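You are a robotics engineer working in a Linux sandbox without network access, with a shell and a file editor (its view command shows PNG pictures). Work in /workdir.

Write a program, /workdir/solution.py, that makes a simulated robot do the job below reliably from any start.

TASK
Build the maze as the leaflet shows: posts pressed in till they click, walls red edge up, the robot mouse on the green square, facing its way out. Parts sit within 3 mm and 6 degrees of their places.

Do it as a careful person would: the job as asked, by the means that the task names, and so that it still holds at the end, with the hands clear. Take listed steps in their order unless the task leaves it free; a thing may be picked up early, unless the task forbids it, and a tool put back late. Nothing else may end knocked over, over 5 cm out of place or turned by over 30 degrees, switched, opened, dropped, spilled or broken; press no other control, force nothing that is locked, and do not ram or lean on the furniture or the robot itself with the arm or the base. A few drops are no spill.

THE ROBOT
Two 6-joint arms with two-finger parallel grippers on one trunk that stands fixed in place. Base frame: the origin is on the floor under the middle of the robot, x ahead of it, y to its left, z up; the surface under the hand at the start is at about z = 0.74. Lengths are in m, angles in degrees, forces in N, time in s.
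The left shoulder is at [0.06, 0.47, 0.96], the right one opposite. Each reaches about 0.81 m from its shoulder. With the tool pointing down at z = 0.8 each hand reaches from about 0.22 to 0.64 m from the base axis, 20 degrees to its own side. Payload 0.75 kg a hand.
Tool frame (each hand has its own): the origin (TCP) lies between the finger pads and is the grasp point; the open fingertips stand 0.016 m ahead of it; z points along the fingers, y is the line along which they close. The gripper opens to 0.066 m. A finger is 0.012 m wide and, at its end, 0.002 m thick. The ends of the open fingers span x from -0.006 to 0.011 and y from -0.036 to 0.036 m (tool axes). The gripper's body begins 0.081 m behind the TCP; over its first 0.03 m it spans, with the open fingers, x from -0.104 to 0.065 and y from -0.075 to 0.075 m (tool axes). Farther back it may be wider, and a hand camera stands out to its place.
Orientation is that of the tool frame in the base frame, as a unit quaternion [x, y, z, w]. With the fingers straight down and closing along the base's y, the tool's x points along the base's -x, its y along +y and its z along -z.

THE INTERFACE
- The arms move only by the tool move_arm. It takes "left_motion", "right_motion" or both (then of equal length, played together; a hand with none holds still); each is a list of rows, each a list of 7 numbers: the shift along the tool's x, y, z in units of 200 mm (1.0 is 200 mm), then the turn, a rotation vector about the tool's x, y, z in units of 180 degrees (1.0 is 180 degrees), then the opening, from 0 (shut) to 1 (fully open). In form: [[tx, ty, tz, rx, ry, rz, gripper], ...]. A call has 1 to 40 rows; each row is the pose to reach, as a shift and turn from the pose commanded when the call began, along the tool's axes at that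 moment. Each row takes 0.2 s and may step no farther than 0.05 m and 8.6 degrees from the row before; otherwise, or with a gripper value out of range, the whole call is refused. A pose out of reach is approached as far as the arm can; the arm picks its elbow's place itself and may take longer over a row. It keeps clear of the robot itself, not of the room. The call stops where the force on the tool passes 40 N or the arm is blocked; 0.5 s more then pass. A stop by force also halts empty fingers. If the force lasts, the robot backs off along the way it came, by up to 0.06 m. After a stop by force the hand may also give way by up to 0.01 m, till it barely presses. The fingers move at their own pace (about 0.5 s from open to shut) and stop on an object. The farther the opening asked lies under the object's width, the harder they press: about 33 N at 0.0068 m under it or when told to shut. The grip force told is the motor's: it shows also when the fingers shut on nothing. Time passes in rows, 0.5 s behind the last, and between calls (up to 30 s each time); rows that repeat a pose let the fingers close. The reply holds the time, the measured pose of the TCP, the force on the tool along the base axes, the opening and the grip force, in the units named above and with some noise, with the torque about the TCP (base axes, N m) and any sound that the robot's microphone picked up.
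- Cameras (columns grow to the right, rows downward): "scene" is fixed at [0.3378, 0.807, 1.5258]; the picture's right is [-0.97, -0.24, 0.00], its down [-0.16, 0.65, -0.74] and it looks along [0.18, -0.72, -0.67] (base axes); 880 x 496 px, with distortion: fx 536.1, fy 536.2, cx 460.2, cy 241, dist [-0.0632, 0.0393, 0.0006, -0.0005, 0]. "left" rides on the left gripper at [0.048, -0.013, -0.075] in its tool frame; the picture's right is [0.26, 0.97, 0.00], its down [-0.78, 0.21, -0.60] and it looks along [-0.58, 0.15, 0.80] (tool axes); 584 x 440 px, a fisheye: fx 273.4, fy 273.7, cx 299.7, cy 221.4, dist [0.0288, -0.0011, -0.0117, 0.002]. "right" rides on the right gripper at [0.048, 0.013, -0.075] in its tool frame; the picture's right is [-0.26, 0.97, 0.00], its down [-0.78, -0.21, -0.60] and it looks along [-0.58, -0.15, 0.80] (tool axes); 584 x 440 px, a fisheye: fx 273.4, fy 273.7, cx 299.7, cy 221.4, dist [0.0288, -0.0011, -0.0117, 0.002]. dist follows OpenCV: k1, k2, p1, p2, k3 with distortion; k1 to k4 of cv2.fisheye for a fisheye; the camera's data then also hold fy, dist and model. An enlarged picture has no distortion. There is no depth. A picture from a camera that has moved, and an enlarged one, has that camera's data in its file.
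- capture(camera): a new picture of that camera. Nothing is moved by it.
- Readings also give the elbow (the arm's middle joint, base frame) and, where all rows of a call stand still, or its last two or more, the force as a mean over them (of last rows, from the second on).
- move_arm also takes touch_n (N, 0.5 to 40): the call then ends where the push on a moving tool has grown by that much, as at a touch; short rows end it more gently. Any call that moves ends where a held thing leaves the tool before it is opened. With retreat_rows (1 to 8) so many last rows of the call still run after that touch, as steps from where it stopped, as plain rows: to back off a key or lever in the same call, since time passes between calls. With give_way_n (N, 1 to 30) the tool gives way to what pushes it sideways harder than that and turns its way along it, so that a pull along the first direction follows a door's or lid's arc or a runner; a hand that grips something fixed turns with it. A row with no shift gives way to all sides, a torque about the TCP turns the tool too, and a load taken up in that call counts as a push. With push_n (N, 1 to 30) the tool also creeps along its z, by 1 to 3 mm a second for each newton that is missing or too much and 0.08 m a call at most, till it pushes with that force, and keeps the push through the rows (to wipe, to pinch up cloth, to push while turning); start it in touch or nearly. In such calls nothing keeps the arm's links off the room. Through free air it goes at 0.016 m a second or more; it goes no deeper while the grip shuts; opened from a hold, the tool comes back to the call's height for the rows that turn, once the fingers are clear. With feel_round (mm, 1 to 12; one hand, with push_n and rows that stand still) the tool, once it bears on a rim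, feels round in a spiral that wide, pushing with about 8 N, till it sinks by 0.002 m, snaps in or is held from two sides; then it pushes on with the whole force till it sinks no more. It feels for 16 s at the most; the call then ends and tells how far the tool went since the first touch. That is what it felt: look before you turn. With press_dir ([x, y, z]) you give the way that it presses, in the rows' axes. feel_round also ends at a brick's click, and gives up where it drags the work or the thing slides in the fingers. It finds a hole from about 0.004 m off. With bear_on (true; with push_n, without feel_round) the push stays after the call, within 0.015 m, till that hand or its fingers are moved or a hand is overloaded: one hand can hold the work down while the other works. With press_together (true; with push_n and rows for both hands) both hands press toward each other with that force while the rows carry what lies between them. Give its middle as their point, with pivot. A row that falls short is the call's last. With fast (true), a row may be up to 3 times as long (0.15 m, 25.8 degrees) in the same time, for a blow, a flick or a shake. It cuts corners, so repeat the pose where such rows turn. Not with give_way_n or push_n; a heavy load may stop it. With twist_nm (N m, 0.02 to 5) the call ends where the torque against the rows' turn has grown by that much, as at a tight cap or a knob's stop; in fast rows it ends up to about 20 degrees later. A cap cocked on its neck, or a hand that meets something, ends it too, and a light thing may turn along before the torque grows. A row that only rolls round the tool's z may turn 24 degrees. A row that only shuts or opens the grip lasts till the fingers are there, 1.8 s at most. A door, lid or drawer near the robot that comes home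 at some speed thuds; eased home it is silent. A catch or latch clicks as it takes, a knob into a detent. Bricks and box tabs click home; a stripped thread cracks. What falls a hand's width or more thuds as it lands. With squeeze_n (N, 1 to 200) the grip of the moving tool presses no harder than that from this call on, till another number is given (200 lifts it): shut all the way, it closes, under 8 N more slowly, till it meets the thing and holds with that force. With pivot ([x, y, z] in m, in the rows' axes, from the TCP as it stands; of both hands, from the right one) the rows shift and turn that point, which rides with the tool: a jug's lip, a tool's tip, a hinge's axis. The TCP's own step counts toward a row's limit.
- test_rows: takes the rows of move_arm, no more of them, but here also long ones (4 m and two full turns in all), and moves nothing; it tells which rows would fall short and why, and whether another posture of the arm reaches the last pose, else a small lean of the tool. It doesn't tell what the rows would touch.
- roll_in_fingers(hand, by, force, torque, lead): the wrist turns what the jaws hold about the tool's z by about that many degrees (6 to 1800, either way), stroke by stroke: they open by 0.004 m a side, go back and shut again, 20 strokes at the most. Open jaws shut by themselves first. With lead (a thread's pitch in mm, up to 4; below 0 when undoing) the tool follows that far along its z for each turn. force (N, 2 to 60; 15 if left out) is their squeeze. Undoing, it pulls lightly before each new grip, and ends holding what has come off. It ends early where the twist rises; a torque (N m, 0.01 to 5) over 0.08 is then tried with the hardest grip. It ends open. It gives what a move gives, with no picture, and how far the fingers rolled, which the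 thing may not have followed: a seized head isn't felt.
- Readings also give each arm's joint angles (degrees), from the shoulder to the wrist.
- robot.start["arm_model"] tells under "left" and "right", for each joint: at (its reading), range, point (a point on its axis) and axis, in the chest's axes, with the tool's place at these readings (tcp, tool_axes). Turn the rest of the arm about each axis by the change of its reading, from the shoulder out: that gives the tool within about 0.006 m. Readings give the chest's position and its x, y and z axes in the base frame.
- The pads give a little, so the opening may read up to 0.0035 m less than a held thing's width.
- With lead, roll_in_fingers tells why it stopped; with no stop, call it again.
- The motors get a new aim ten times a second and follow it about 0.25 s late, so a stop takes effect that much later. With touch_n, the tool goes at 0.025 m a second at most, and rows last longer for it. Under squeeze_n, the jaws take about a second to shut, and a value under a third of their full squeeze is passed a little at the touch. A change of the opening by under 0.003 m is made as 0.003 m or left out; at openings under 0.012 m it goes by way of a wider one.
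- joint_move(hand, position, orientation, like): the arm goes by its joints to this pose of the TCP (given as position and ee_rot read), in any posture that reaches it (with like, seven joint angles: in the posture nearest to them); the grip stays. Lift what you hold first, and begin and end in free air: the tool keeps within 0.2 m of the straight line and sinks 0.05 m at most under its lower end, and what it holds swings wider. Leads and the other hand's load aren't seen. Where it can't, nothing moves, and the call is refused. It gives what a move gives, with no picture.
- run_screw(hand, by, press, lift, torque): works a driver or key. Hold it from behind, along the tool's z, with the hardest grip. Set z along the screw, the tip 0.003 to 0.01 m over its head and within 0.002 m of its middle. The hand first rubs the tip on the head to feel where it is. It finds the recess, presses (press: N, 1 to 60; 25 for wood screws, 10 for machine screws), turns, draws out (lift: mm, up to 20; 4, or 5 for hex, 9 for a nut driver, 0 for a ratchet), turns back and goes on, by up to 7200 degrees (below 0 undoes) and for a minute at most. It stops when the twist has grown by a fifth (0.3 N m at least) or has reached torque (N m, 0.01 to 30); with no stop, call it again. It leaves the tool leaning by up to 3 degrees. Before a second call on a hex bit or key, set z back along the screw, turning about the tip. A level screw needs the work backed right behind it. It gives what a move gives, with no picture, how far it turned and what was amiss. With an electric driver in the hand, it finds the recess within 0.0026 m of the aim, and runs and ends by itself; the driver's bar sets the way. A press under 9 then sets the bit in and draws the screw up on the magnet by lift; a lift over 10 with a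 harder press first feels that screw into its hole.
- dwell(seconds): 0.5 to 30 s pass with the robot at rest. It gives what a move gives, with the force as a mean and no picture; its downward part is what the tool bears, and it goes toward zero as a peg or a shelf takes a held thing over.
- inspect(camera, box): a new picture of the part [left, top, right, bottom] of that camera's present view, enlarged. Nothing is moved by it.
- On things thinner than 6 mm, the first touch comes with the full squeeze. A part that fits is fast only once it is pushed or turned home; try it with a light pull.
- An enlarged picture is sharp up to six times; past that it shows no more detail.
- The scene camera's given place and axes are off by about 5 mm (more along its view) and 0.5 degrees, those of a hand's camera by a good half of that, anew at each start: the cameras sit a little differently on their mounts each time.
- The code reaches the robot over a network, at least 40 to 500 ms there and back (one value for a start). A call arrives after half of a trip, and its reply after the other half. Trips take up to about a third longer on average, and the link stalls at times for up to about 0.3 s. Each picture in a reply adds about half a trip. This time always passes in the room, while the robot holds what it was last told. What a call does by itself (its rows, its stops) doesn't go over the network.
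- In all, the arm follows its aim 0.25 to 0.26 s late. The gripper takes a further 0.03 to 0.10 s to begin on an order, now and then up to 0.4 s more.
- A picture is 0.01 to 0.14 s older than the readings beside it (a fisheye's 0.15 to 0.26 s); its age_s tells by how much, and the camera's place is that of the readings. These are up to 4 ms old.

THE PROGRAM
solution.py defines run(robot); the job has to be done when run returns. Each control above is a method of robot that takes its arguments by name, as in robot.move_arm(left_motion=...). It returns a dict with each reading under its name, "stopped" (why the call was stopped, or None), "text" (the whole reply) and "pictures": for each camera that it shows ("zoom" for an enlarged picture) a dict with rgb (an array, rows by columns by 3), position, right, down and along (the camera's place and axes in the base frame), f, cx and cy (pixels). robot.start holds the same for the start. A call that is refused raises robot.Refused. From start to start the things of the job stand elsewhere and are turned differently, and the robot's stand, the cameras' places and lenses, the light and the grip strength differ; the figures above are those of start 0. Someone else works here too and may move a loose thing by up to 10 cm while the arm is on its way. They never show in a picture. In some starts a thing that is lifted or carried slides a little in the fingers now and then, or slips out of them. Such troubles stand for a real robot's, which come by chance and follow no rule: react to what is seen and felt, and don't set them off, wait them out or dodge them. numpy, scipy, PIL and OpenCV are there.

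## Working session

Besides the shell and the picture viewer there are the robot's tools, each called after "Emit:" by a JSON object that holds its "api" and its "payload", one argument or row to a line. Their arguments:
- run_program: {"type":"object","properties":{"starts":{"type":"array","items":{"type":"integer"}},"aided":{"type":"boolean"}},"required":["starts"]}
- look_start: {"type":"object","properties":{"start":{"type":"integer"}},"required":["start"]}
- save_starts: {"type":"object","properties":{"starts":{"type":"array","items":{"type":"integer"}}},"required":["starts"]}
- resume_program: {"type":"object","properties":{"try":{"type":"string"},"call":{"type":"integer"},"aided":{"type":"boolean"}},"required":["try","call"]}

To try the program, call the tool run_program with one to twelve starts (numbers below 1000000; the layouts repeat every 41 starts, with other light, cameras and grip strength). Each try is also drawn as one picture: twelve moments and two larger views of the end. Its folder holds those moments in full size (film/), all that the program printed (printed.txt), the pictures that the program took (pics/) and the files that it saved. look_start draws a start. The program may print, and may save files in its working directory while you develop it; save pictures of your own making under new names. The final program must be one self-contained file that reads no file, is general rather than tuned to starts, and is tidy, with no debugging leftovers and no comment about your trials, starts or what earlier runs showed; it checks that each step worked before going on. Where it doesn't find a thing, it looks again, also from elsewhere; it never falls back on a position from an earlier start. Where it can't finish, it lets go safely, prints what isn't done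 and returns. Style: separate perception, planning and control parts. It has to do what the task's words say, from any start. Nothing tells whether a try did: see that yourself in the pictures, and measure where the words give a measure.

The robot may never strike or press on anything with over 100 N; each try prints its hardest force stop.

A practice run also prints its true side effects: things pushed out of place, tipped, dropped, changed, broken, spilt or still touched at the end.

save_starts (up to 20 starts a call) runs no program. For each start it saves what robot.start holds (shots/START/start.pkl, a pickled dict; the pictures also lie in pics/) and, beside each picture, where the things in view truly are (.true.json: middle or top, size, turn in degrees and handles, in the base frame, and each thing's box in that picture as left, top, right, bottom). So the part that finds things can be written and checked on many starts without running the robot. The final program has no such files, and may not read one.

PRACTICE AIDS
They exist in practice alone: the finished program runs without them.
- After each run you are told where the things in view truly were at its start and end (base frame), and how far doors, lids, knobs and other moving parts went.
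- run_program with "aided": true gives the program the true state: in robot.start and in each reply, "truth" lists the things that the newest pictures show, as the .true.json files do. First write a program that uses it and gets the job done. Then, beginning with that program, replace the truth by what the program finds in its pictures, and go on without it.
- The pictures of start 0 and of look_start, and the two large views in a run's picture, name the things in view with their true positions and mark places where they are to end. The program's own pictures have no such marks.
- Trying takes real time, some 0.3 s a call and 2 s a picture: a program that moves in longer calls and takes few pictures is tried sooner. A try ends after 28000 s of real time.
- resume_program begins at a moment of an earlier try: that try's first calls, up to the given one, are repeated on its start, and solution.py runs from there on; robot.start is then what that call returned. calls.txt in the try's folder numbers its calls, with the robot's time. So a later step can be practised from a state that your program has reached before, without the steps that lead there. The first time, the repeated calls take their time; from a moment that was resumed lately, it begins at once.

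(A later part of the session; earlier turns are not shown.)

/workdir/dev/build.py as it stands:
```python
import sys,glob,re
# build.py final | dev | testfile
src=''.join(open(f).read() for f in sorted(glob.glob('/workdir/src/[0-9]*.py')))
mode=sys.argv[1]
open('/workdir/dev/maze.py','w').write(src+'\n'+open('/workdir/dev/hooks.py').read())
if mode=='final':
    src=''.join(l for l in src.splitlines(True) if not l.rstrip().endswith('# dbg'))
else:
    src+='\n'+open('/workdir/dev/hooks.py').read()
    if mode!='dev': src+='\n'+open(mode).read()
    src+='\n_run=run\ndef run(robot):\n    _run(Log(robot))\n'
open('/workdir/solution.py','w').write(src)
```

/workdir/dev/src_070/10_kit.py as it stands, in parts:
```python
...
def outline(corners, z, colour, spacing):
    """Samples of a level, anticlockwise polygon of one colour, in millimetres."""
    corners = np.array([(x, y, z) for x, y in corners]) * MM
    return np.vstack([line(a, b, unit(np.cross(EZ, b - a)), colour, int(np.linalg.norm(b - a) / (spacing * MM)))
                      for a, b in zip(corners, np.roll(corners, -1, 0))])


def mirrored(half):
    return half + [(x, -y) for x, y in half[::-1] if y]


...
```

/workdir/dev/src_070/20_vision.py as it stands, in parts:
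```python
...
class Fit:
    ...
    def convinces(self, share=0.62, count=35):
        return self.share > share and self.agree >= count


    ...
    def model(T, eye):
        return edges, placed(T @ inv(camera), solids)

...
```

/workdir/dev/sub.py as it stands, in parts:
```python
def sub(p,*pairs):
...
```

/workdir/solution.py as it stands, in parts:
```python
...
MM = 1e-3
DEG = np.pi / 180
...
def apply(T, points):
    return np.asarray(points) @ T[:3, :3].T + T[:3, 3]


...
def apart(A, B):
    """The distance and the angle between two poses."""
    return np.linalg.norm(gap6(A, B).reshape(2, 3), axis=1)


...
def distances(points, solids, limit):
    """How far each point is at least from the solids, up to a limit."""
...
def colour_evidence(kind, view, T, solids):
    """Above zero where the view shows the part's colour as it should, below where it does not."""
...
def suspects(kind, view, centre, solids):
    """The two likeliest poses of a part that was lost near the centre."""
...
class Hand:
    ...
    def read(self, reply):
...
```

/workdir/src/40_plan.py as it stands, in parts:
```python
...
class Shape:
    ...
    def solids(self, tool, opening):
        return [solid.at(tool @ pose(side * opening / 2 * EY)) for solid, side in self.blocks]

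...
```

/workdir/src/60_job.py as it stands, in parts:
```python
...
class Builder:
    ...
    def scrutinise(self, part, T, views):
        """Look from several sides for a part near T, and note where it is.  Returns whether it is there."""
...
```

```bash
cd /workdir && ls src && python3 dev/build.py final && python3 dev/lint.py; wc -l solution.py
```

```text
00_head.py
10_kit.py
20_vision.py
25_finders.py
30_arm.py
40_plan.py
50_control.py
60_job.py
unused def run
unused arg model eye
2444 solution.py
```

```bash
cd /workdir && grep -n "MOUSE_EDGES" -A6 src/10_kit.py | head -40; grep -n "Rotation.from_euler" -B6 -A6 src/30_arm.py; grep -n "any(self.scrutinise" -B6 -A6 src/60_job.py; grep -n "fit.convinces(0.5) and apart" -B8 -A8 src/60_job.py; grep -n "def model" -B10 -A10 src/2*.py
```

```text
168:MOUSE_EDGES = np.vstack([outline(mirrored([(-19.1, -2.6), (-9.5, -2.6), (-9.5, -7.5), (3.1, 0)]), 31.8, (1, 0.5, 0), 1.5)]
169-                        + [outline(MOUSE_PLATE, z, GREEN, 6) for z in (2.3, 5)]
170-                        + [moved(axle, ring(7.1, 20.5, 16)) for axle in AXLES])
171-MOUSE_CONTOURS = [Contour(BATTERY, BLUE)] + [Contour(wheel, BLACK) for wheel in WHEELS]
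172-
173-# The fingers pinch with their very tips, at this point of the tool frame.
174-PINCH = np.array([3.2, 0, 15.5]) * MM
--
231:MOUSE = Kind("mouse", 1, MOUSE_EDGES, MOUSE_CONTOURS, MOUSE_SOLIDS, 1, [(BLUE, patch((-8, 0, 26), 30, 20))],
232-             [(x, 27, heading, 0, 20, risk) for heading in (0, 180) for x, risk in ((-16, 6), (-7, 0), (0, 0))]
233-             + [(-8, 25, heading, 0, 30, 0.5) for heading in (90, 270)]
234-             + [(x, z, heading, 0, width, 4) for heading in (0, 180) for x, z, width in ((-11, 9, 41), (12, 5, 38))])
235-KINDS = [POST, WALL, BEACON, MOUSE]
37-        slope = np.arccos(reach[:, 2] / length)
38-        with np.errstate(invalid="ignore"):
39-            lift = slope - np.arccos((length ** 2 + upper ** 2 - fore ** 2) / (2 * length * upper))
40-            pitch = slope + np.arccos((length ** 2 + fore ** 2 - upper ** 2) / (2 * length * fore))
41-        swing = np.arctan2(reach[:, 1], reach[:, 0])
42-        lift -= self.rest[2] - np.arccos(unit(elbow - shoulder) @ unit(wrist - elbow))
43:        R = Rotation.from_euler("ZY", np.nan_to_num(np.c_[swing, pitch])).as_matrix().transpose(0, 2, 1) @ poses[:, :3, :3]
44-        hand = np.sign(self.axes[0, 2])
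45-        return np.c_[hand * swing, lift, pitch - lift, hand * np.arctan2(R[:, 1, 2], R[:, 0, 2]),
46-                     np.arccos(np.clip(R[:, 2, 2], -1, 1)), hand * np.arctan2(R[:, 2, 1], -R[:, 2, 0])]
47-
48-    def angles(self, T, near, precision):
49-        """Joint angles from a pose reading and the coarser joint readings."""
166-                eyes[spot].append(view.eye)
167-                placed_parts = [step.part for step in self.steps if step.done]
168-                self.scene.recheck(view, [part for part in self.scene.parts if last and part not in placed_parts])
169-                self.scene.discover(view, point)
170-                for part in self.scene.missing():
171-                    if part.pose is not None or number >= 2 * len(spots):
172:                        any(self.scrutinise(part, T, [view]) for T in suspects(part.kind, view, point, self.scene.solids()))
173-        if self.scene.missing():
174-            raise Hopeless(f"a {self.scene.missing()[0].kind.name} is nowhere to be seen")
175-
176-    def scrutinise(self, part, T, views):
177-        """Look from several sides for a part near T, and note where it is.  Returns whether it is there."""
178-        kind, solids = part.kind, self.scene.solids(part)
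257-        view = hand.picture(apply(part.pose, kind.middle), 140)
258-        self.orient(hand, view)
259-        solids = self.scene.solids(part)
260-        fit = fit_part(kind, view, scattered(part.pose, 0.3 * RESTING, 8), RESTING, solids, 4 * MM)
261-        if not fit.convinces(0.8):
262-            fit = better(fit, refit_part(kind, view, part.pose, ASKEW, solids))
263-        keep('check', (vdump(view), kind.name, part.pose, fit.pose))  # dbg
264-        trace('check', kind.name, fit.agree, fit.seen, fit.pose[:3, 3] / MM, 'moved', gap6(fit.pose, part.pose) / [MM, MM, MM, DEG, DEG, DEG], true_gap(self.robot, kind, fit.pose))  # dbg
265:        if fit.convinces(0.5) and apart(fit.pose, part.pose)[0] < 4 * MM and colour_evidence(kind, view, fit.pose, solids) > -0.12:
266-            part.pose, part.certain = fit.pose, False
267-        elif not self.scrutinise(part, part.pose, []):
268-            raise Trouble(f"the {kind.name} is not where it was put")
269-
270-    # Handling
271-
272-    def take(self, hand, part, tool, opening, grasp, width):
273-        """Pick up a part that stands or lies somewhere."""
src/20_vision.py-181-            information = J.T @ (J * weight[:, None])
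src/20_vision.py-182-            T = nudged(T, -np.linalg.solve(information + prior, J.T @ (weight * misfit) + prior @ gap6(T, start)))
src/20_vision.py-183-    return Fit(T, int((np.abs(misfit) < 1.3).sum()), seen, information)
src/20_vision.py-184-
src/20_vision.py-185-
src/20_vision.py-186-def register(views, solids, shift, turn, reaches):
src/20_vision.py-187-    """Fit the pose of the camera that took the views to the board's edges."""
src/20_vision.py-188-    camera = views[0].pose
src/20_vision.py-189-    edges = moved(inv(camera), BOARD_EDGES)
src/20_vision.py-190-
src/20_vision.py:191:    def model(T, eye):
src/20_vision.py-192-        return edges, placed(T @ inv(camera), solids)
src/20_vision.py-193-
src/20_vision.py-194-    fit = fit_edges(views, camera, model, [shift] * 3 + [turn] * 3, reaches)
src/20_vision.py-195-    fit.pose = camera @ inv(fit.pose) @ camera
src/20_vision.py-196-    return fit
src/20_vision.py-197-
src/20_vision.py-198-
src/20_vision.py-199-def colour_matches(view, centre, half, step, pattern, yaws):
src/20_vision.py-200-    """Upright poses near the centre in which a pattern meets its colours, best first.
src/20_vision.py-201-
--
src/25_finders.py-3-# How far a part may be from where it is expected, as shift and turn.
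src/25_finders.py-4-RESTING = np.array([5 * MM, 5 * MM, 1.5 * MM, 0.4 * DEG, 0.4 * DEG, 6 * DEG])
src/25_finders.py-5-HELD = np.array([4 * MM, 1 * MM, 4 * MM, 2 * DEG, 10 * DEG, 2 * DEG])
src/25_finders.py-6-ASKEW = np.repeat([3 * MM, 3 * DEG], 3)
src/25_finders.py-7-FLUSH = np.array([1 * MM, 1 * MM, 1 * MM, 1 * DEG, 1 * DEG, 0.5 * DEG])
src/25_finders.py-8-TUMBLED = np.repeat([6 * MM, 10 * DEG], 3)
src/25_finders.py-9-
src/25_finders.py-10-
src/25_finders.py-11-def fit_part(kind, view, starts, spread, solids, reach, others=()):
src/25_finders.py-12-    """The best fit of a part from several starting poses, searching reach metres around."""
src/25_finders.py:13:    def model(T, eye):
src/25_finders.py-14-        return kind.edges(apply(inv(T), eye)), placed(T, kind.solids) + solids
src/25_finders.py-15-
src/25_finders.py-16-    eye, middle = view.eye, apply(starts[0], kind.middle)
src/25_finders.py-17-    between = np.linspace(eye, middle, 30)
src/25_finders.py-18-    solids = [solid for solid in solids if solid.heights(between).max(1).min() < 60 * MM]
src/25_finders.py-19-    scale = view.lens.focal[0] / np.linalg.norm(eye - middle)
src/25_finders.py-20-    reaches = [int(np.clip(share * reach * scale, 3, 24)) for share in (1, 0.5, 0.25, 0.1)]
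src/25_finders.py-21-    best = None
src/25_finders.py-22-    for start in starts:
src/25_finders.py-23-        best = better(best, fit_edges([view, *others], start, model, spread, reaches))
```

```bash
cd /workdir && grep -n "def way_to_drag" -A60 src/40_plan.py; cat dev/sub.py
```

```text
295:def way_to_drag(hands, kind, T, solids):
296-    """How to drag a part by its top to where it can be picked up: cost, hand, its pose and the shift."""
297-    nearest = max(hands, key=lambda hand: hand.side * T[1, 3])
298-    for point in handles(kind, T, nearest.bearings(T[:3, 3])[0]):
299-        tools = fingertip_poses(point, (0, 10, 20, 30, 40, 45, 50, 55, 60), (-20, 0, 20))
300-        first = np.array([touching(hand, tools, solids) for hand in hands])
301-        if first.min() < 12:
302-            break
303-    standing = [solid for solid in solids if solid.high[2] > 1 * MM]
304-    points, tools, first = apply(T, kind.points), tools[np.isfinite(first).any(0)], first[:, np.isfinite(first).any(0)]
305-    room, best = distances(points, standing, 30 * MM).min(), (np.inf, None, None, None)
306-    for angle in np.arange(0, 360 * bool(len(tools)), 20) * DEG:
307-        costs = first
308-        for length in np.arange(10, 81, 10) * MM:
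309-            shift = length * rot(angle * EZ)[0]
310-            gap = distances(points + shift, standing, 30 * MM).min()
311-            if gap < min(room, 2 * MM) - 1.5 * MM:
312-                break
313-            ends = np.array([touching(hand, pose(shift) @ tools, solids) for hand in hands])
314-            costs = np.maximum(costs, ends)
315-            cost = costs.min() + length / (40 * MM) + beyond(10 * MM - gap, 5 * MM)
316-            if cost < best[0]:
317-                takes = [ways_to_take(hand, kind, pose(shift) @ T, solids, (0, 20, -20)) for hand in hands]
318-                cost += min(50 + 3 * ends.min() - length / (10 * MM), *(options.costs.min() for options in takes))
319-            if cost < best[0]:
320-                n, k = np.unravel_index(costs.argmin(), costs.shape)
321-                best = (cost, hands[n], tools[k], shift)
322-    return best
323-
324-
325-def way_back(hand, tool, load, solids):
326-    """The easiest pose for setting a load down, from this one inward as far as there is room."""
327-    shifts = np.outer(np.arange(0, -61, -10) * MM, hand.bearings(tool[:3, 3])[0])
328-    tools = np.array([pose(shift) @ tool for shift in shifts])
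329-    gaps = np.minimum(hand.shape.clearance(tools, hand.width + 2 * GAP, solids),
330-                      [distances(apply(T, load), solids, 5 * MM).min() for T in tools])
331-    free = np.logical_and.accumulate(gaps > min(gaps[0], 1.5 * MM) - 0.1 * MM)
332-    costs = strain(hand, hand.model.inverse(tools)) + 0.3 * np.arange(len(tools))
333-    return tools[np.where(free, costs, np.inf).argmin()]
334-
335-
336-def way_to_see(hand, point, distance, solids, eyes):
337-    """A posture in which the hand's camera looks down on the point, and not from where the eyes were."""
338-    headings = np.arange(-180, 180, 15) * DEG
339-    tools = np.array([tool_pose((0, 0, 0), angle, lean * DEG) for angle in headings for lean in range(-10, 51, 10)])
340-    rays = tools[:, :3, :3] @ rot(-12 * DEG * EY)[:, 2]
341-    tools[:, :3, 3] = point - distance * rays - tools[:, :3, :3] @ hand.model.mount[:3, 3]
342-    q = hand.model.inverse(tools)
343-    costs = np.nan_to_num(strain(hand, q) + 0.3 * np.abs(q - hand.q).sum(1), nan=np.inf, posinf=np.inf)
344-    costs += 8 * (1 + rays[:, 2]) + crowding(hand.shape.clearance(tools, FULL_OPENING, solids, 30 * MM) - 15 * MM)
345-    costs += 8 * hidden(point - distance * rays, point + 3 * MM * EZ, solids)
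346-    for eye in eyes:
347-        costs += 10 * np.exp(-(np.linalg.norm(rays - unit(point - eye), axis=1) / 0.45) ** 2)
348-    return q[costs.argmin()] if np.isfinite(costs.min()) else None
349-
350-
351-def straight_way(hand, start, goal, level):
352-    """Joint positions that keep the tool on a straight line, but not below a level."""
353-    def bent(q, point):
354-        for _ in range(4):
355-            T, J = hand.model.forward(q)
def sub(p,*pairs):
    s=open(p).read()
    for a,b in pairs:
        if isinstance(a,tuple):
            i=s.index(a[0]);j=s.index(a[1],i) if a[1] else len(s);s=s[:i]+b+s[j:]
        else:
            assert s.count(a)==1,(p,a,s.count(a));s=s.replace(a,b)
    open(p,'w').write(s)
```

```bash
cd /workdir && cat > /tmp/ed.py <<'EOF'
exec(open('dev/sub.py').read())
sub('src/10_kit.py',
("MOUSE_EDGES = np.vstack([outline(mirrored([(-19.1, -2.6), (-9.5, -2.6), (-9.5, -7.5), (3.1, 0)]), 31.8, (1, 0.5, 0), 1.5)]",
 "ARROW = mirrored([(-19.1, -2.6), (-9.5, -2.6), (-9.5, -7.5), (3.1, 0)])\nMOUSE_EDGES = np.vstack([outline(ARROW, 31.8, (1, 0.5, 0), 1.5)]"))
sub('src/30_arm.py',
("""        R = Rotation.from_euler("ZY", np.nan_to_num(np.c_[swing, pitch])).as_matrix().transpose(0, 2, 1) @ poses[:, :3, :3]
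""", """        forearm = Rotation.from_euler("ZY", np.nan_to_num(np.c_[swing, pitch])).as_matrix()
        R = forearm.transpose(0, 2, 1) @ poses[:, :3, :3]
"""))
sub('src/60_job.py',
("""                        any(self.scrutinise(part, T, [view]) for T in suspects(part.kind, view, point, self.scene.solids()))
""", """                        for T in suspects(part.kind, view, point, self.scene.solids()):
                            if self.scrutinise(part, T, [view]):
                                break
"""),
("""        if fit.convinces(0.5) and apart(fit.pose, part.pose)[0] < 4 * MM and colour_evidence(kind, view, fit.pose, solids) > -0.12:
""", """        near = apart(fit.pose, part.pose)[0] < 4 * MM
        if near and fit.convinces(0.5) and colour_evidence(kind, view, fit.pose, solids) > -0.12:
"""))
sub('src/20_vision.py', ("    def model(T, eye):\n        return edges, placed", "    def model(T, _eye):\n        return edges, placed"))
sub('src/40_plan.py',
("""    standing = [solid for solid in solids if solid.high[2] > 1 * MM]
    points, tools, first = apply(T, kind.points), tools[np.isfinite(first).any(0)], first[:, np.isfinite(first).any(0)]
    room, best = distances(points, standing, 30 * MM).min(), (np.inf, None, None, None)
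    for angle in np.arange(0, 360 * bool(len(tools)), 20) * DEG:
""", """    best, usable = (np.inf, None, None, None), np.isfinite(first).any(0)
    if not usable.any():
        return best
    points, tools, first = apply(T, kind.points), tools[usable], first[:, usable]
    standing = [solid for solid in solids if solid.high[2] > 1 * MM]
    room = distances(points, standing, 30 * MM).min()
    for angle in np.arange(0, 360, 20) * DEG:
"""))
EOF
grep -n "\bARROW\b" src/*.py; python3 /tmp/ed.py && python3 dev/build.py final && python3 dev/lint.py; awk 'length>120' solution.py; grep -n "dbg\|trace(\|keep(" solution.py | head; python3 -c "import solution"
```

```text
unused def run
unused arg model _eye
```

Emit:
{"api": "run_program", "payload": {
  "starts": [83],
  "aided": true
}}

```text
start 83: the program ran to its end; ended at 1301 s after 802 calls; force stops 0; side effects: none; picture: runs/071_start83/film.png
truly, at the start (base frame, m): maze wall middle [0.311, -0.216, 0.76], turned -91.0 degrees; maze wall middle [0.494, -0.297, 0.76], turned -106.0 degrees; maze wall middle [0.549, -0.317, 0.76], turned -94.0 degrees; maze wall middle [0.589, -0.314, 0.76], turned -80.0 degrees; maze wall middle [0.63, -0.269, 0.76], turned -91.0 degrees; maze wall middle [0.668, -0.339, 0.76], turned -79.0 degrees; goal beacon middle [0.645, 0.265, 0.77], turned 90.0 degrees; robot mouse middle [0.756, 0.328, 0.756], turned -78.0 degrees; maze post middle [0.455, 0.325, 0.768], turned -90.0 degrees; maze post middle [0.505, 0.325, 0.768], turned -90.0 degrees; maze post middle [0.555, 0.325, 0.768], turned -90.0 degrees; maze post middle [0.455, 0.275, 0.768], turned -90.0 degrees; maze post middle [0.505, 0.275, 0.768], turned -90.0 degrees; maze post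 middle [0.555, 0.275, 0.768], turned -90.0 degrees
truly, at the end (base frame, m): maze wall middle [0.605, 0.135, 0.772], turned -90.0 degrees; maze wall middle [0.47, 0.09, 0.772], turned 0.0 degrees; maze wall middle [0.515, 0.045, 0.772], turned 90.0 degrees; maze wall middle [0.65, 0.0, 0.772], turned 180.0 degrees; maze wall middle [0.605, -0.045, 0.772], turned -90.0 degrees; maze wall middle [0.56, -0.09, 0.772], turned 180.0 degrees; goal beacon middle [0.65, -0.045, 0.77], turned -22.0 degrees; robot mouse middle [0.469, 0.136, 0.768], turned -92.0 degrees; maze post middle [0.515, 0.09, 0.768], turned 2.0 degrees; maze post middle [0.515, 0.0, 0.768], turned -90.0 degrees; maze post middle [0.515, -0.09, 0.768], turned 0.0 degrees; maze post middle [0.605, 0.0, 0.768], turned -179.0 degrees; maze post middle [0.605, 0.09, 0.768], turned 1.0 degrees; maze post middle [0.605, -0.09, 0.768], turned -90.0 degrees
wall from (1, 1) to (2, 1): the wall has slid in the fingers
wall from (1, 1) to (2, 1): the wall is not where it was put
wall from (3, 1) to (3, 2): the wall has slid in the fingers
The maze is built.
```

Emit:
{"api": "run_program", "payload": {
  "starts": [20,21,22,23,24]
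}}

```text
start 20: the program ran to its end; ended at 1321 s after 686 calls; force stops 0; side effects: none; picture: runs/072_start20/film.png
truly, at the start (base frame, m): maze wall middle [0.43, -0.338, 0.76], turned -66.0 degrees; maze wall middle [0.493, -0.291, 0.76], turned -94.0 degrees; maze wall middle [0.546, -0.344, 0.76], turned -94.0 degrees; maze wall middle [0.583, -0.319, 0.76], turned -85.0 degrees; maze wall middle [0.629, -0.275, 0.76], turned -111.0 degrees; maze wall middle [0.722, -0.294, 0.76], turned -100.0 degrees; goal beacon middle [0.645, 0.265, 0.77], turned 90.0 degrees; robot mouse middle [0.667, 0.394, 0.756], turned -60.0 degrees; maze post middle [0.455, 0.325, 0.768], turned -90.0 degrees; maze post middle [0.505, 0.325, 0.768], turned -90.0 degrees; maze post middle [0.555, 0.325, 0.768], turned -90.0 degrees; maze post middle [0.455, 0.275, 0.768], turned -90.0 degrees; maze post middle [0.505, 0.275, 0.768], turned -90.0 degrees; maze post middle [0.555, 0.275, 0.768], turned -90.0 degrees
truly, at the end (base frame, m): maze wall middle [0.605, -0.045, 0.772], turned 90.0 degrees; maze wall middle [0.605, 0.135, 0.772], turned -90.0 degrees; maze wall middle [0.515, 0.046, 0.772], turned -90.0 degrees; maze wall middle [0.47, 0.091, 0.772], turned 0.0 degrees; maze wall middle [0.65, 0.001, 0.772], turned 180.0 degrees; maze wall middle [0.56, -0.09, 0.772], turned -179.0 degrees; goal beacon middle [0.65, -0.045, 0.77], turned 9.0 degrees; robot mouse middle [0.47, 0.135, 0.768], turned -91.0 degrees; maze post middle [0.515, 0.09, 0.768], turned 0.0 degrees; maze post middle [0.515, 0.0, 0.768], turned -88.0 degrees; maze post middle [0.515, -0.09, 0.768], turned 179.0 degrees; maze post middle [0.605, 0.0, 0.768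], turned 180.0 degrees; maze post middle [0.605, 0.09, 0.768], turned 0.0 degrees; maze post middle [0.605, -0.09, 0.768], turned -91.0 degrees
The maze is built.

start 21: the program ran to its end; ended at 971 s after 631 calls; force stops 0; side effects: none; picture: runs/072_start21/film.png
truly, at the start (base frame, m): maze wall middle [0.321, -0.181, 0.76], turned -61.0 degrees; maze wall middle [0.456, -0.279, 0.76], turned -118.0 degrees; maze wall middle [0.524, -0.302, 0.76], turned -104.0 degrees; maze wall middle [0.592, -0.319, 0.76], turned -89.0 degrees; maze wall middle [0.74, -0.297, 0.76], turned -63.0 degrees; maze wall middle [0.661, -0.281, 0.76], turned -68.0 degrees; goal beacon middle [0.645, 0.265, 0.77], turned 90.0 degrees; robot mouse middle [0.656, 0.394, 0.756], turned -77.0 degrees; maze post middle [0.455, 0.325, 0.768], turned -90.0 degrees; maze post middle [0.505, 0.325, 0.768], turned -90.0 degrees; maze post middle [0.555, 0.325, 0.768], turned -90.0 degrees; maze post middle [0.455, 0.275, 0.768], turned -90.0 degrees; maze post middle [0.505, 0.275, 0.768], turned -90.0 degrees; maze post middle [0.555, 0.275, 0.768], turned -90.0 degrees
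truly, at the end (base frame, m): maze wall middle [0.605, 0.135, 0.772], turned -90.0 degrees; maze wall middle [0.47, 0.09, 0.772], turned 0.0 degrees; maze wall middle [0.515, 0.045, 0.772], turned -90.0 degrees; maze wall middle [0.65, 0.0, 0.772], turned 180.0 degrees; maze wall middle [0.56, -0.09, 0.772], turned 0.0 degrees; maze wall middle [0.605, -0.045, 0.772], turned 90.0 degrees; goal beacon middle [0.65, -0.045, 0.77], turned 0.0 degrees; robot mouse middle [0.471, 0.134, 0.768], turned -90.0 degrees; maze post middle [0.515, 0.09, 0.768], turned 0.0 degrees; maze post middle [0.515, 0.0, 0.768], turned 1.0 degrees; maze post middle [0.515, -0.09, 0.768], turned -90.0 degrees; maze post middle [0.605, 0.0, 0.768], turned -179.0 degrees; maze post middle [0.605, 0.09, 0.768], turned 0.0 degrees; maze post middle [0.605, -0.09, 0.768], turned 179.0 degrees
The maze is built.

start 22: the program ran to its end; ended at 967 s after 647 calls; force stops 0; side effects: none; picture: runs/072_start22/film.png
truly, at the start (base frame, m): maze wall middle [0.306, -0.161, 0.76], turned -114.0 degrees; maze wall middle [0.477, -0.32, 0.76], turned -117.0 degrees; maze wall middle [0.429, -0.297, 0.76], turned -87.0 degrees; maze wall middle [0.532, -0.303, 0.76], turned -101.0 degrees; maze wall middle [0.615, -0.345, 0.76], turned -68.0 degrees; maze wall middle [0.7, -0.301, 0.76], turned -81.0 degrees; goal beacon middle [0.645, 0.265, 0.77], turned 90.0 degrees; robot mouse middle [0.607, 0.401, 0.756], turned -70.0 degrees; maze post middle [0.455, 0.325, 0.768], turned -90.0 degrees; maze post middle [0.505, 0.325, 0.768], turned -90.0 degrees; maze post middle [0.555, 0.325, 0.768], turned -90.0 degrees; maze post middle [0.455, 0.275, 0.768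], turned -90.0 degrees; maze post middle [0.505, 0.275, 0.768], turned -90.0 degrees; maze post middle [0.555, 0.275, 0.768], turned -90.0 degrees
truly, at the end (base frame, m): maze wall middle [0.605, 0.135, 0.772], turned -90.0 degrees; maze wall middle [0.47, 0.09, 0.772], turned 0.0 degrees; maze wall middle [0.65, 0.0, 0.772], turned -180.0 degrees; maze wall middle [0.515, 0.045, 0.772], turned -91.0 degrees; maze wall middle [0.605, -0.045, 0.772], turned 90.0 degrees; maze wall middle [0.56, -0.09, 0.772], turned 180.0 degrees; goal beacon middle [0.65, -0.045, 0.77], turned 15.0 degrees; robot mouse middle [0.471, 0.136, 0.768], turned -92.0 degrees; maze post middle [0.515, 0.09, 0.768], turned -3.0 degrees; maze post middle [0.515, 0.0, 0.768], turned -90.0 degrees; maze post middle [0.515, -0.09, 0.768], turned -90.0 degrees; maze post middle [0.605, 0.0, 0.768], turned -180.0 degrees; maze post middle [0.605, 0.09, 0.768], turned 0.0 degrees; maze post middle [0.605, -0.09, 0.768], turned -180.0 degrees
wall from (2, 2) to (2, 3): the right arm was held up: stopped in row 4 (right hand): the held thing left the tool; the commanded pose is now the measured one
The maze is built.

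start 23: the program ran to its end; ended at 1244 s after 706 calls; force stops 0; side effects: none; picture: runs/072_start23/film.png
truly, at the start (base frame, m): maze wall middle [0.338, -0.224, 0.76], turned -87.0 degrees; maze wall middle [0.435, -0.334, 0.76], turned -119.0 degrees; maze wall middle [0.531, -0.284, 0.76], turned -122.0 degrees; maze wall middle [0.591, -0.264, 0.76], turned -82.0 degrees; maze wall middle [0.639, -0.306, 0.76], turned -86.0 degrees; maze wall middle [0.716, -0.327, 0.76], turned -67.0 degrees; goal beacon middle [0.645, 0.265, 0.77], turned 90.0 degrees; robot mouse middle [0.743, 0.355, 0.756], turned -82.0 degrees; maze post middle [0.455, 0.325, 0.768], turned -90.0 degrees; maze post middle [0.505, 0.325, 0.768], turned -90.0 degrees; maze post middle [0.555, 0.325, 0.768], turned -90.0 degrees; maze post middle [0.455, 0.275, 0.768], turned -90.0 degrees; maze post middle [0.505, 0.275, 0.768], turned -90.0 degrees; maze post middle [0.555, 0.275, 0.768], turned -90.0 degrees
truly, at the end (base frame, m): maze wall middle [0.604, 0.135, 0.772], turned -90.0 degrees; maze wall middle [0.65, 0.0, 0.772], turned -179.0 degrees; maze wall middle [0.47, 0.09, 0.772], turned 0.0 degrees; maze wall middle [0.515, 0.045, 0.772], turned -90.0 degrees; maze wall middle [0.605, -0.045, 0.772], turned -90.0 degrees; maze wall middle [0.56, -0.09, 0.772], turned 0.0 degrees; goal beacon middle [0.65, -0.045, 0.77], turned -6.0 degrees; robot mouse middle [0.47, 0.135, 0.768], turned -91.0 degrees; maze post middle [0.515, 0.09, 0.768], turned 0.0 degrees; maze post middle [0.515, 0.0, 0.768], turned -90.0 degrees; maze post middle [0.515, -0.09, 0.768], turned -91.0 degrees; maze post middle [0.605, 0.0, 0.768], turned 179.0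 degrees; maze post middle [0.605, 0.09, 0.768], turned 0.0 degrees; maze post middle [0.605, -0.09, 0.768], turned 2.0 degrees
wall from (0, 2) to (1, 2): the wall has slid in the fingers
wall from (2, 2) to (2, 3): the wall has slid in the fingers
beacon on the gold square: the beacon has slid in the fingers
mouse on the green square: the mouse does not hang right in the left hand
The maze is built.

start 24: the program ran to its end; ended at 1700 s after 964 calls; force stops 0; side effects: none; picture: runs/072_start24/film.png
truly, at the start (base frame, m): maze wall middle [0.382, -0.27, 0.76], turned -79.0 degrees; maze wall middle [0.49, -0.31, 0.76], turned -107.0 degrees; maze wall middle [0.441, -0.316, 0.76], turned -102.0 degrees; maze wall middle [0.587, -0.344, 0.76], turned -88.0 degrees; maze wall middle [0.63, -0.263, 0.76], turned -87.0 degrees; maze wall middle [0.716, -0.313, 0.76], turned -104.0 degrees; goal beacon middle [0.645, 0.265, 0.77], turned 90.0 degrees; robot mouse middle [0.738, 0.34, 0.756], turned -37.0 degrees; maze post middle [0.455, 0.325, 0.768], turned -90.0 degrees; maze post middle [0.505, 0.325, 0.768], turned -90.0 degrees; maze post middle [0.555, 0.325, 0.768], turned -90.0 degrees; maze post middle [0.455, 0.275, 0.768], turned -90.0 degrees; maze post middle [0.505, 0.275, 0.768], turned -90.0 degrees; maze post middle [0.555, 0.275, 0.768], turned -90.0 degrees
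truly, at the end (base frame, m): maze wall middle [0.65, 0.0, 0.772], turned 0.0 degrees; maze wall middle [0.605, 0.135, 0.772], turned -90.0 degrees; maze wall middle [0.47, 0.09, 0.772], turned 0.0 degrees; maze wall middle [0.515, 0.045, 0.772], turned -90.0 degrees; maze wall middle [0.605, -0.045, 0.772], turned -90.0 degrees; maze wall middle [0.56, -0.09, 0.772], turned 179.0 degrees; goal beacon middle [0.65, -0.045, 0.77], turned 4.0 degrees; robot mouse middle [0.471, 0.134, 0.768], turned -92.0 degrees; maze post middle [0.515, 0.09, 0.768], turned 3.0 degrees; maze post middle [0.515, 0.0, 0.768], turned -90.0 degrees; maze post middle [0.515, -0.09, 0.768], turned -90.0 degrees; maze post middle [0.605, 0.0, 0.768], turned 0.0 degrees; maze post middle [0.605, 0.09, 0.768], turned 0.0 degrees; maze post middle [0.605, -0.09, 0.768], turned -180.0 degrees
post at (2, 2): the post has slid in the fingers
post at (2, 2): the post has slid in the fingers
post at (2, 2): the post has slid in the fingers
post at (2, 2): the post has slid in the fingers
post at (2, 2): the left arm was held up: stopped in row 14 (left hand): the held thing left the tool; the commanded pose is now the measured one
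post at (2, 2): the post has slid in the fingers
post at (2, 2): the post has slid in the fingers
post at (2, 2): the post has slid in the fingers
post at (2, 2): the post has slid in the fingers
post at (2, 2): the post has slid in the fingers
wall from (0, 2) to (1, 2): the wall has slid in the fingers
wall from (1, 0) to (1, 1): the wall has slid in the fingers
The maze is built.
```

View /workdir/runs/072_start24/film.png

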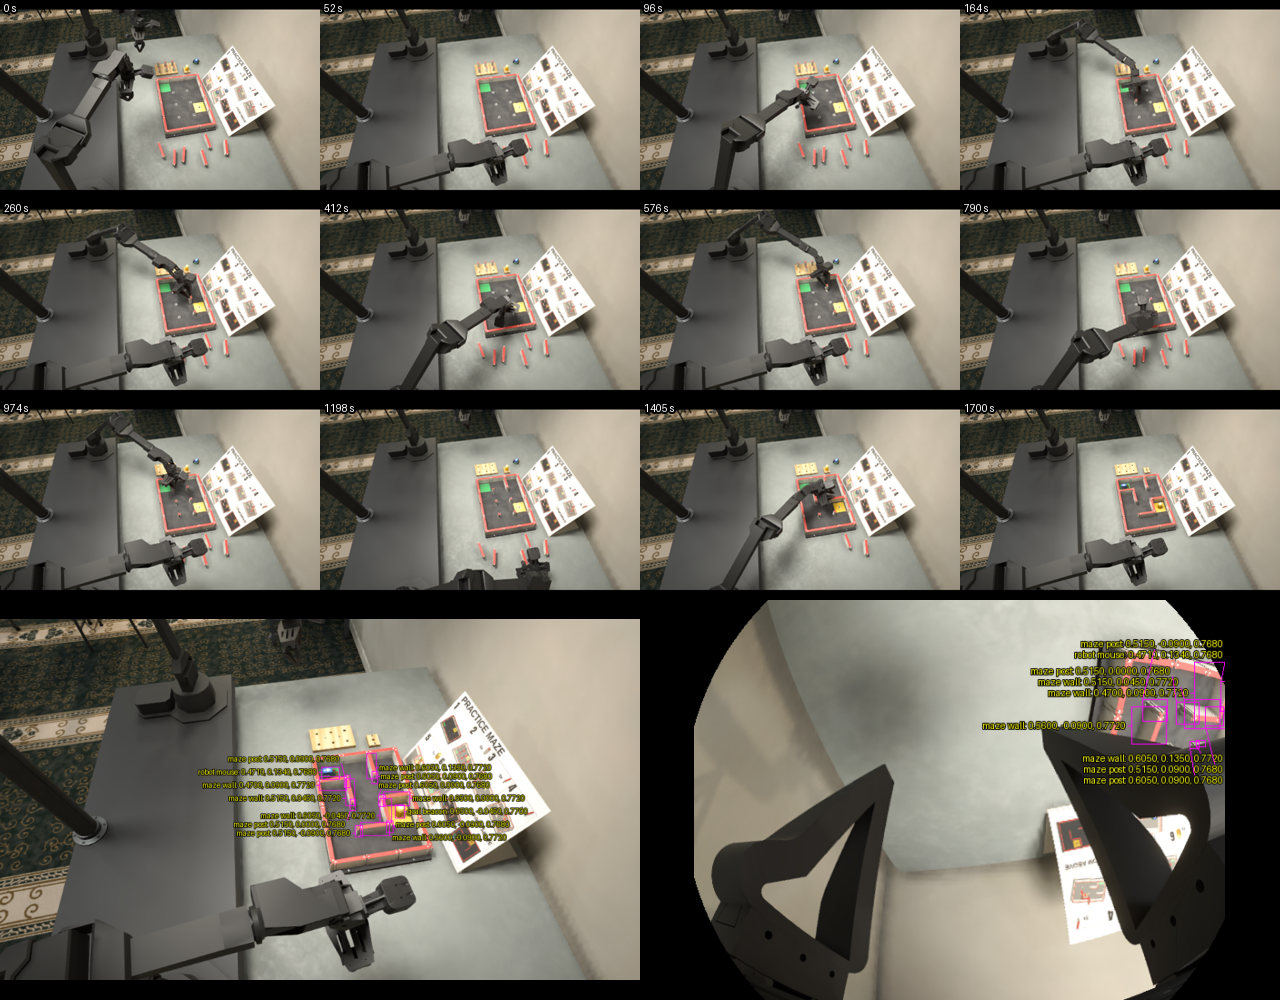

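```bash
cd /workdir; ls runs/072_start24 | head; cat runs/072_start24/printed.txt | head -40; sed -n 1,150p src/60_job.py
```

```text
calls.txt
film
film.png
pics
printed.txt
solution.py
post at (2, 2): the post has slid in the fingers
post at (2, 2): the post has slid in the fingers
post at (2, 2): the post has slid in the fingers
post at (2, 2): the post has slid in the fingers
post at (2, 2): the left arm was held up: stopped in row 14 (left hand): the held thing left the tool; the commanded pose is now the measured one
post at (2, 2): the post has slid in the fingers
post at (2, 2): the post has slid in the fingers
post at (2, 2): the post has slid in the fingers
post at (2, 2): the post has slid in the fingers
post at (2, 2): the post has slid in the fingers
wall from (0, 2) to (1, 2): the wall has slid in the fingers
wall from (1, 0) to (1, 1): the wall has slid in the fingers
The maze is built.


# ----------------------------------------------------------------------------
# The job
# ----------------------------------------------------------------------------

# Stances of the left hand, as position, heading and lean: high over the table
# in the base frame, and then all around the board.
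TABLE_HEIGHT = 0.74
OVERVIEWS = [((.44, .15, 1.0), -45, 25), ((.46, .08, 1.02), -20, 10), ((.38, .2, 1.0), -10, 35),
             ((.48, .25, 1.0), -80, 30)]
CALIBRATION_STANCES = [((-.12, .12, .16), -40, 10), ((-.1, .1, .13), -5, 20), ((-.08, .1, .13), -80, 25),
                       ((-.08, .05, .12), -85, 50), ((-.04, .04, .12), -40, 50), ((-.04, .1, .12), 0, 45),
                       ((-.12, .1, .11), -20, -10), ((-.06, .14, .12), -110, 10), ((-.1, .05, .11), -45, 25)]
LOOKOUTS = [(0, 0.3), (0.15, 0.32), (0.15, -0.29), (0, -0.29), (-0.16, -0.27), (-0.16, 0.3), (-0.22, 0), (0, 0),
            (0.05, 0.45), (0.05, -0.45), (0.08, 0.11), (0.08, -0.11), (-0.08, 0.11), (-0.08, -0.11),
            (-0.3, 0.11), (-0.3, -0.11), (-0.3, 0.32), (-0.3, -0.32), (-0.17, 0.46), (-0.17, -0.46)]
CLEARING = np.array([-0.21, 0, TABLE])


class Step:
    """One part's place in the leaflet, and the part that fills it."""

    def __init__(self, kind, where, place):
        self.kind, self.place, self.name = kind, place, f"{kind.name} {where}"
        self.part, self.route, self.done = None, None, False
        self.tries, self.drags, self.misses = 0, 0, 0

    def reopen(self):
        self.done, self.part.clicked, self.tries = False, False, 0

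    def met(self, T, slack=0.0):
        """Whether a part at T sits in this place; a post may still want pressing, a hole sets its turn."""
        gap = gap6(T, self.kind.like(self.place.pose, T))
        level = abs(gap[2]) < (3.5 * MM if self.kind is POST else 2 * MM) + slack
        turn = tilt_of(T) / 1.5 if self.kind.pegged else np.linalg.norm(gap[3:])
        return level and np.linalg.norm(gap[:2]) < 1.8 * MM + slack and turn < 3.5 * DEG + slack * DEG / MM


def leaflet():
    return ([Step(POST, f"at {point}", hole(grid(*point), POST)) for point in POST_HOLES]
            + [Step(WALL, f"from {a} to {b}", slots(wall_place(a, b))) for a, b in WALL_LINES]
            + [Step(BEACON, "on the gold square", hole(grid(*GOLD_CELL), BEACON)),
               Step(MOUSE, "on the green square", Place(pose(grid(*GREEN_CELL) - 0.5 * MM * EX), tolerance=1 * MM))])


class Builder:
    """Carries out the leaflet's steps and checks each of them."""

    def __init__(self, robot):
        self.robot, self.scene, self.steps = robot, Scene(), leaflet()
        self.hands = left, right = [Hand(robot, name) for name in ("left", "right")]
        left.other, right.other = right, left
        self.meetings = meeting_poses([(-0.16, 0, 0.1)])

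    # Getting ready

    def prepare(self):
        for hand in self.hands:
            hand.jump(hand.chain.forward(hand.home)[0])
        for hand in self.hands:
            self.find_bearings(hand)
            self.calibrate(hand)
            self.park(hand)
        self.scene.fixtures.append(box((-400, 215), (-700, 700), (0, 855)).at(self.hands[0].model.base))

    def find_bearings(self, hand):
        """Look for the board from high above the table."""
        for stance in OVERVIEWS:
            hand.travel([hand.solve(hand.stance(*stance))[0]], rest=3)
            view = hand.picture()
            fit = find_board(view, TABLE_HEIGHT)
            trace('first', fit and (fit.agree, fit.seen))  # dbg
            if fit:
                base = upright((0, 0, 0), yaw_of(fit.pose @ inv(view.told)))
                base[:3, 3] = fit.pose[:3, 3] - (base @ view.told)[:3, 3]
                hand.model.restart(base)
                hand.model.add(hand.q, fit)
                return
        raise Trouble(f"the {hand.name} hand's camera does not find the maze base")

    def calibrate(self, hand):
        """Learn the arm's errors by looking at the board from many sides."""
        for stance in 2 * CALIBRATION_STANCES:
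            self.go(hand, hand.solve(hand.stance(*stance))[0], rest=3)
            whole, fit = hand.picture(), None
            for whole.pose in scattered(whole.pose, np.repeat([3 * MM, 1 * DEG], 3), 5):
                fit = better(fit, register([whole], RIM_SOLIDS, 0.02, 0.1, (16, 10, 6, 3)))
            middle = hand.picture(apply(hand.tool, PINCH))
            whole.pose = middle.pose = fit.pose
            fit = register([whole, middle], RIM_SOLIDS, 0.02, 0.1, (4, 3))
            trace('cal', fit.agree, fit.seen, gap6(fit.pose, hand.model.camera(hand.q))[:3] / MM)  # dbg
            if fit.convinces(0.6, 150):
                hand.model.add(hand.q, fit)
            if len(hand.model.sightings) > len(CALIBRATION_STANCES):
                m = hand.model; trace('calib', m.offsets / DEG, m.values[6:9] / MM, m.values[9:12] / DEG, log6(inv(m.base))[:3] / MM, log6(inv(m.base))[3:] / DEG)  # dbg
                return
        raise Trouble(f"the {hand.name} hand's camera does not see the maze base well enough")

    # Moving about

    def load(self, hand):
        return next((part for part in self.scene.parts if part.hand is hand), None)

    def obstacles(self, hand):
        other = hand.other
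        near = other.shape.solids(other.tool, other.opening) if other.model.sightings else []
        return self.scene.solids(self.load(hand)) + near

    def way(self, hand, q):
        part = self.load(hand)
        return way_there(hand, q, self.obstacles(hand), apply(part.held, part.kind.points) if part else None)

    def go(self, hand, q, rest=0):
        hand.travel(self.way(hand, q), rest=rest)

    def reach(self, hand, tool, rest=0):
        """Go to a pose, ending with an onward move."""
        q = hand.model.inverse(tool[None])[0]
        if not np.isfinite(q).all():
            raise Trouble(f"the {hand.name} hand does not reach so far")
        q = np.clip(q, hand.low, hand.high)
        hand.travel(self.way(hand, q - ONWARD) + [q], 0.025 if self.load(hand) else 0.04, rest)

    def hover(self, hand, tool, height, rest=3):
        """Go to where the way down to a pose begins."""
        inward = -(3 * MM + SLANT * height) * hand.bearings(tool[:3, 3])[0]
        self.reach(hand, pose(inward) @ raised(tool, height), rest)

    def park(self, hand):
        if np.abs(hand.q - hand.home).max() > 10 * DEG:
            self.go(hand, hand.home)
            hand.jump(hand.chain.forward(hand.aim)[0])

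    # Looking

    def look_at(self, point, distance, eyes=()):
        """A free hand's view of the point, from another side than from the eyes."""
        for hand in sorted(self.hands, key=lambda hand: -hand.side * point[1]):
            if not self.load(hand):
                if not self.load(hand.other):
                    self.park(hand.other)
                q = way_to_see(hand, point, distance, self.obstacles(hand), eyes)
                if q is not None:
                    hand.opening = FULL_OPENING
                    self.go(hand, q, rest=3)
                    view = hand.picture(point)
                    self.orient(hand, view)
                    return view
        return None
```

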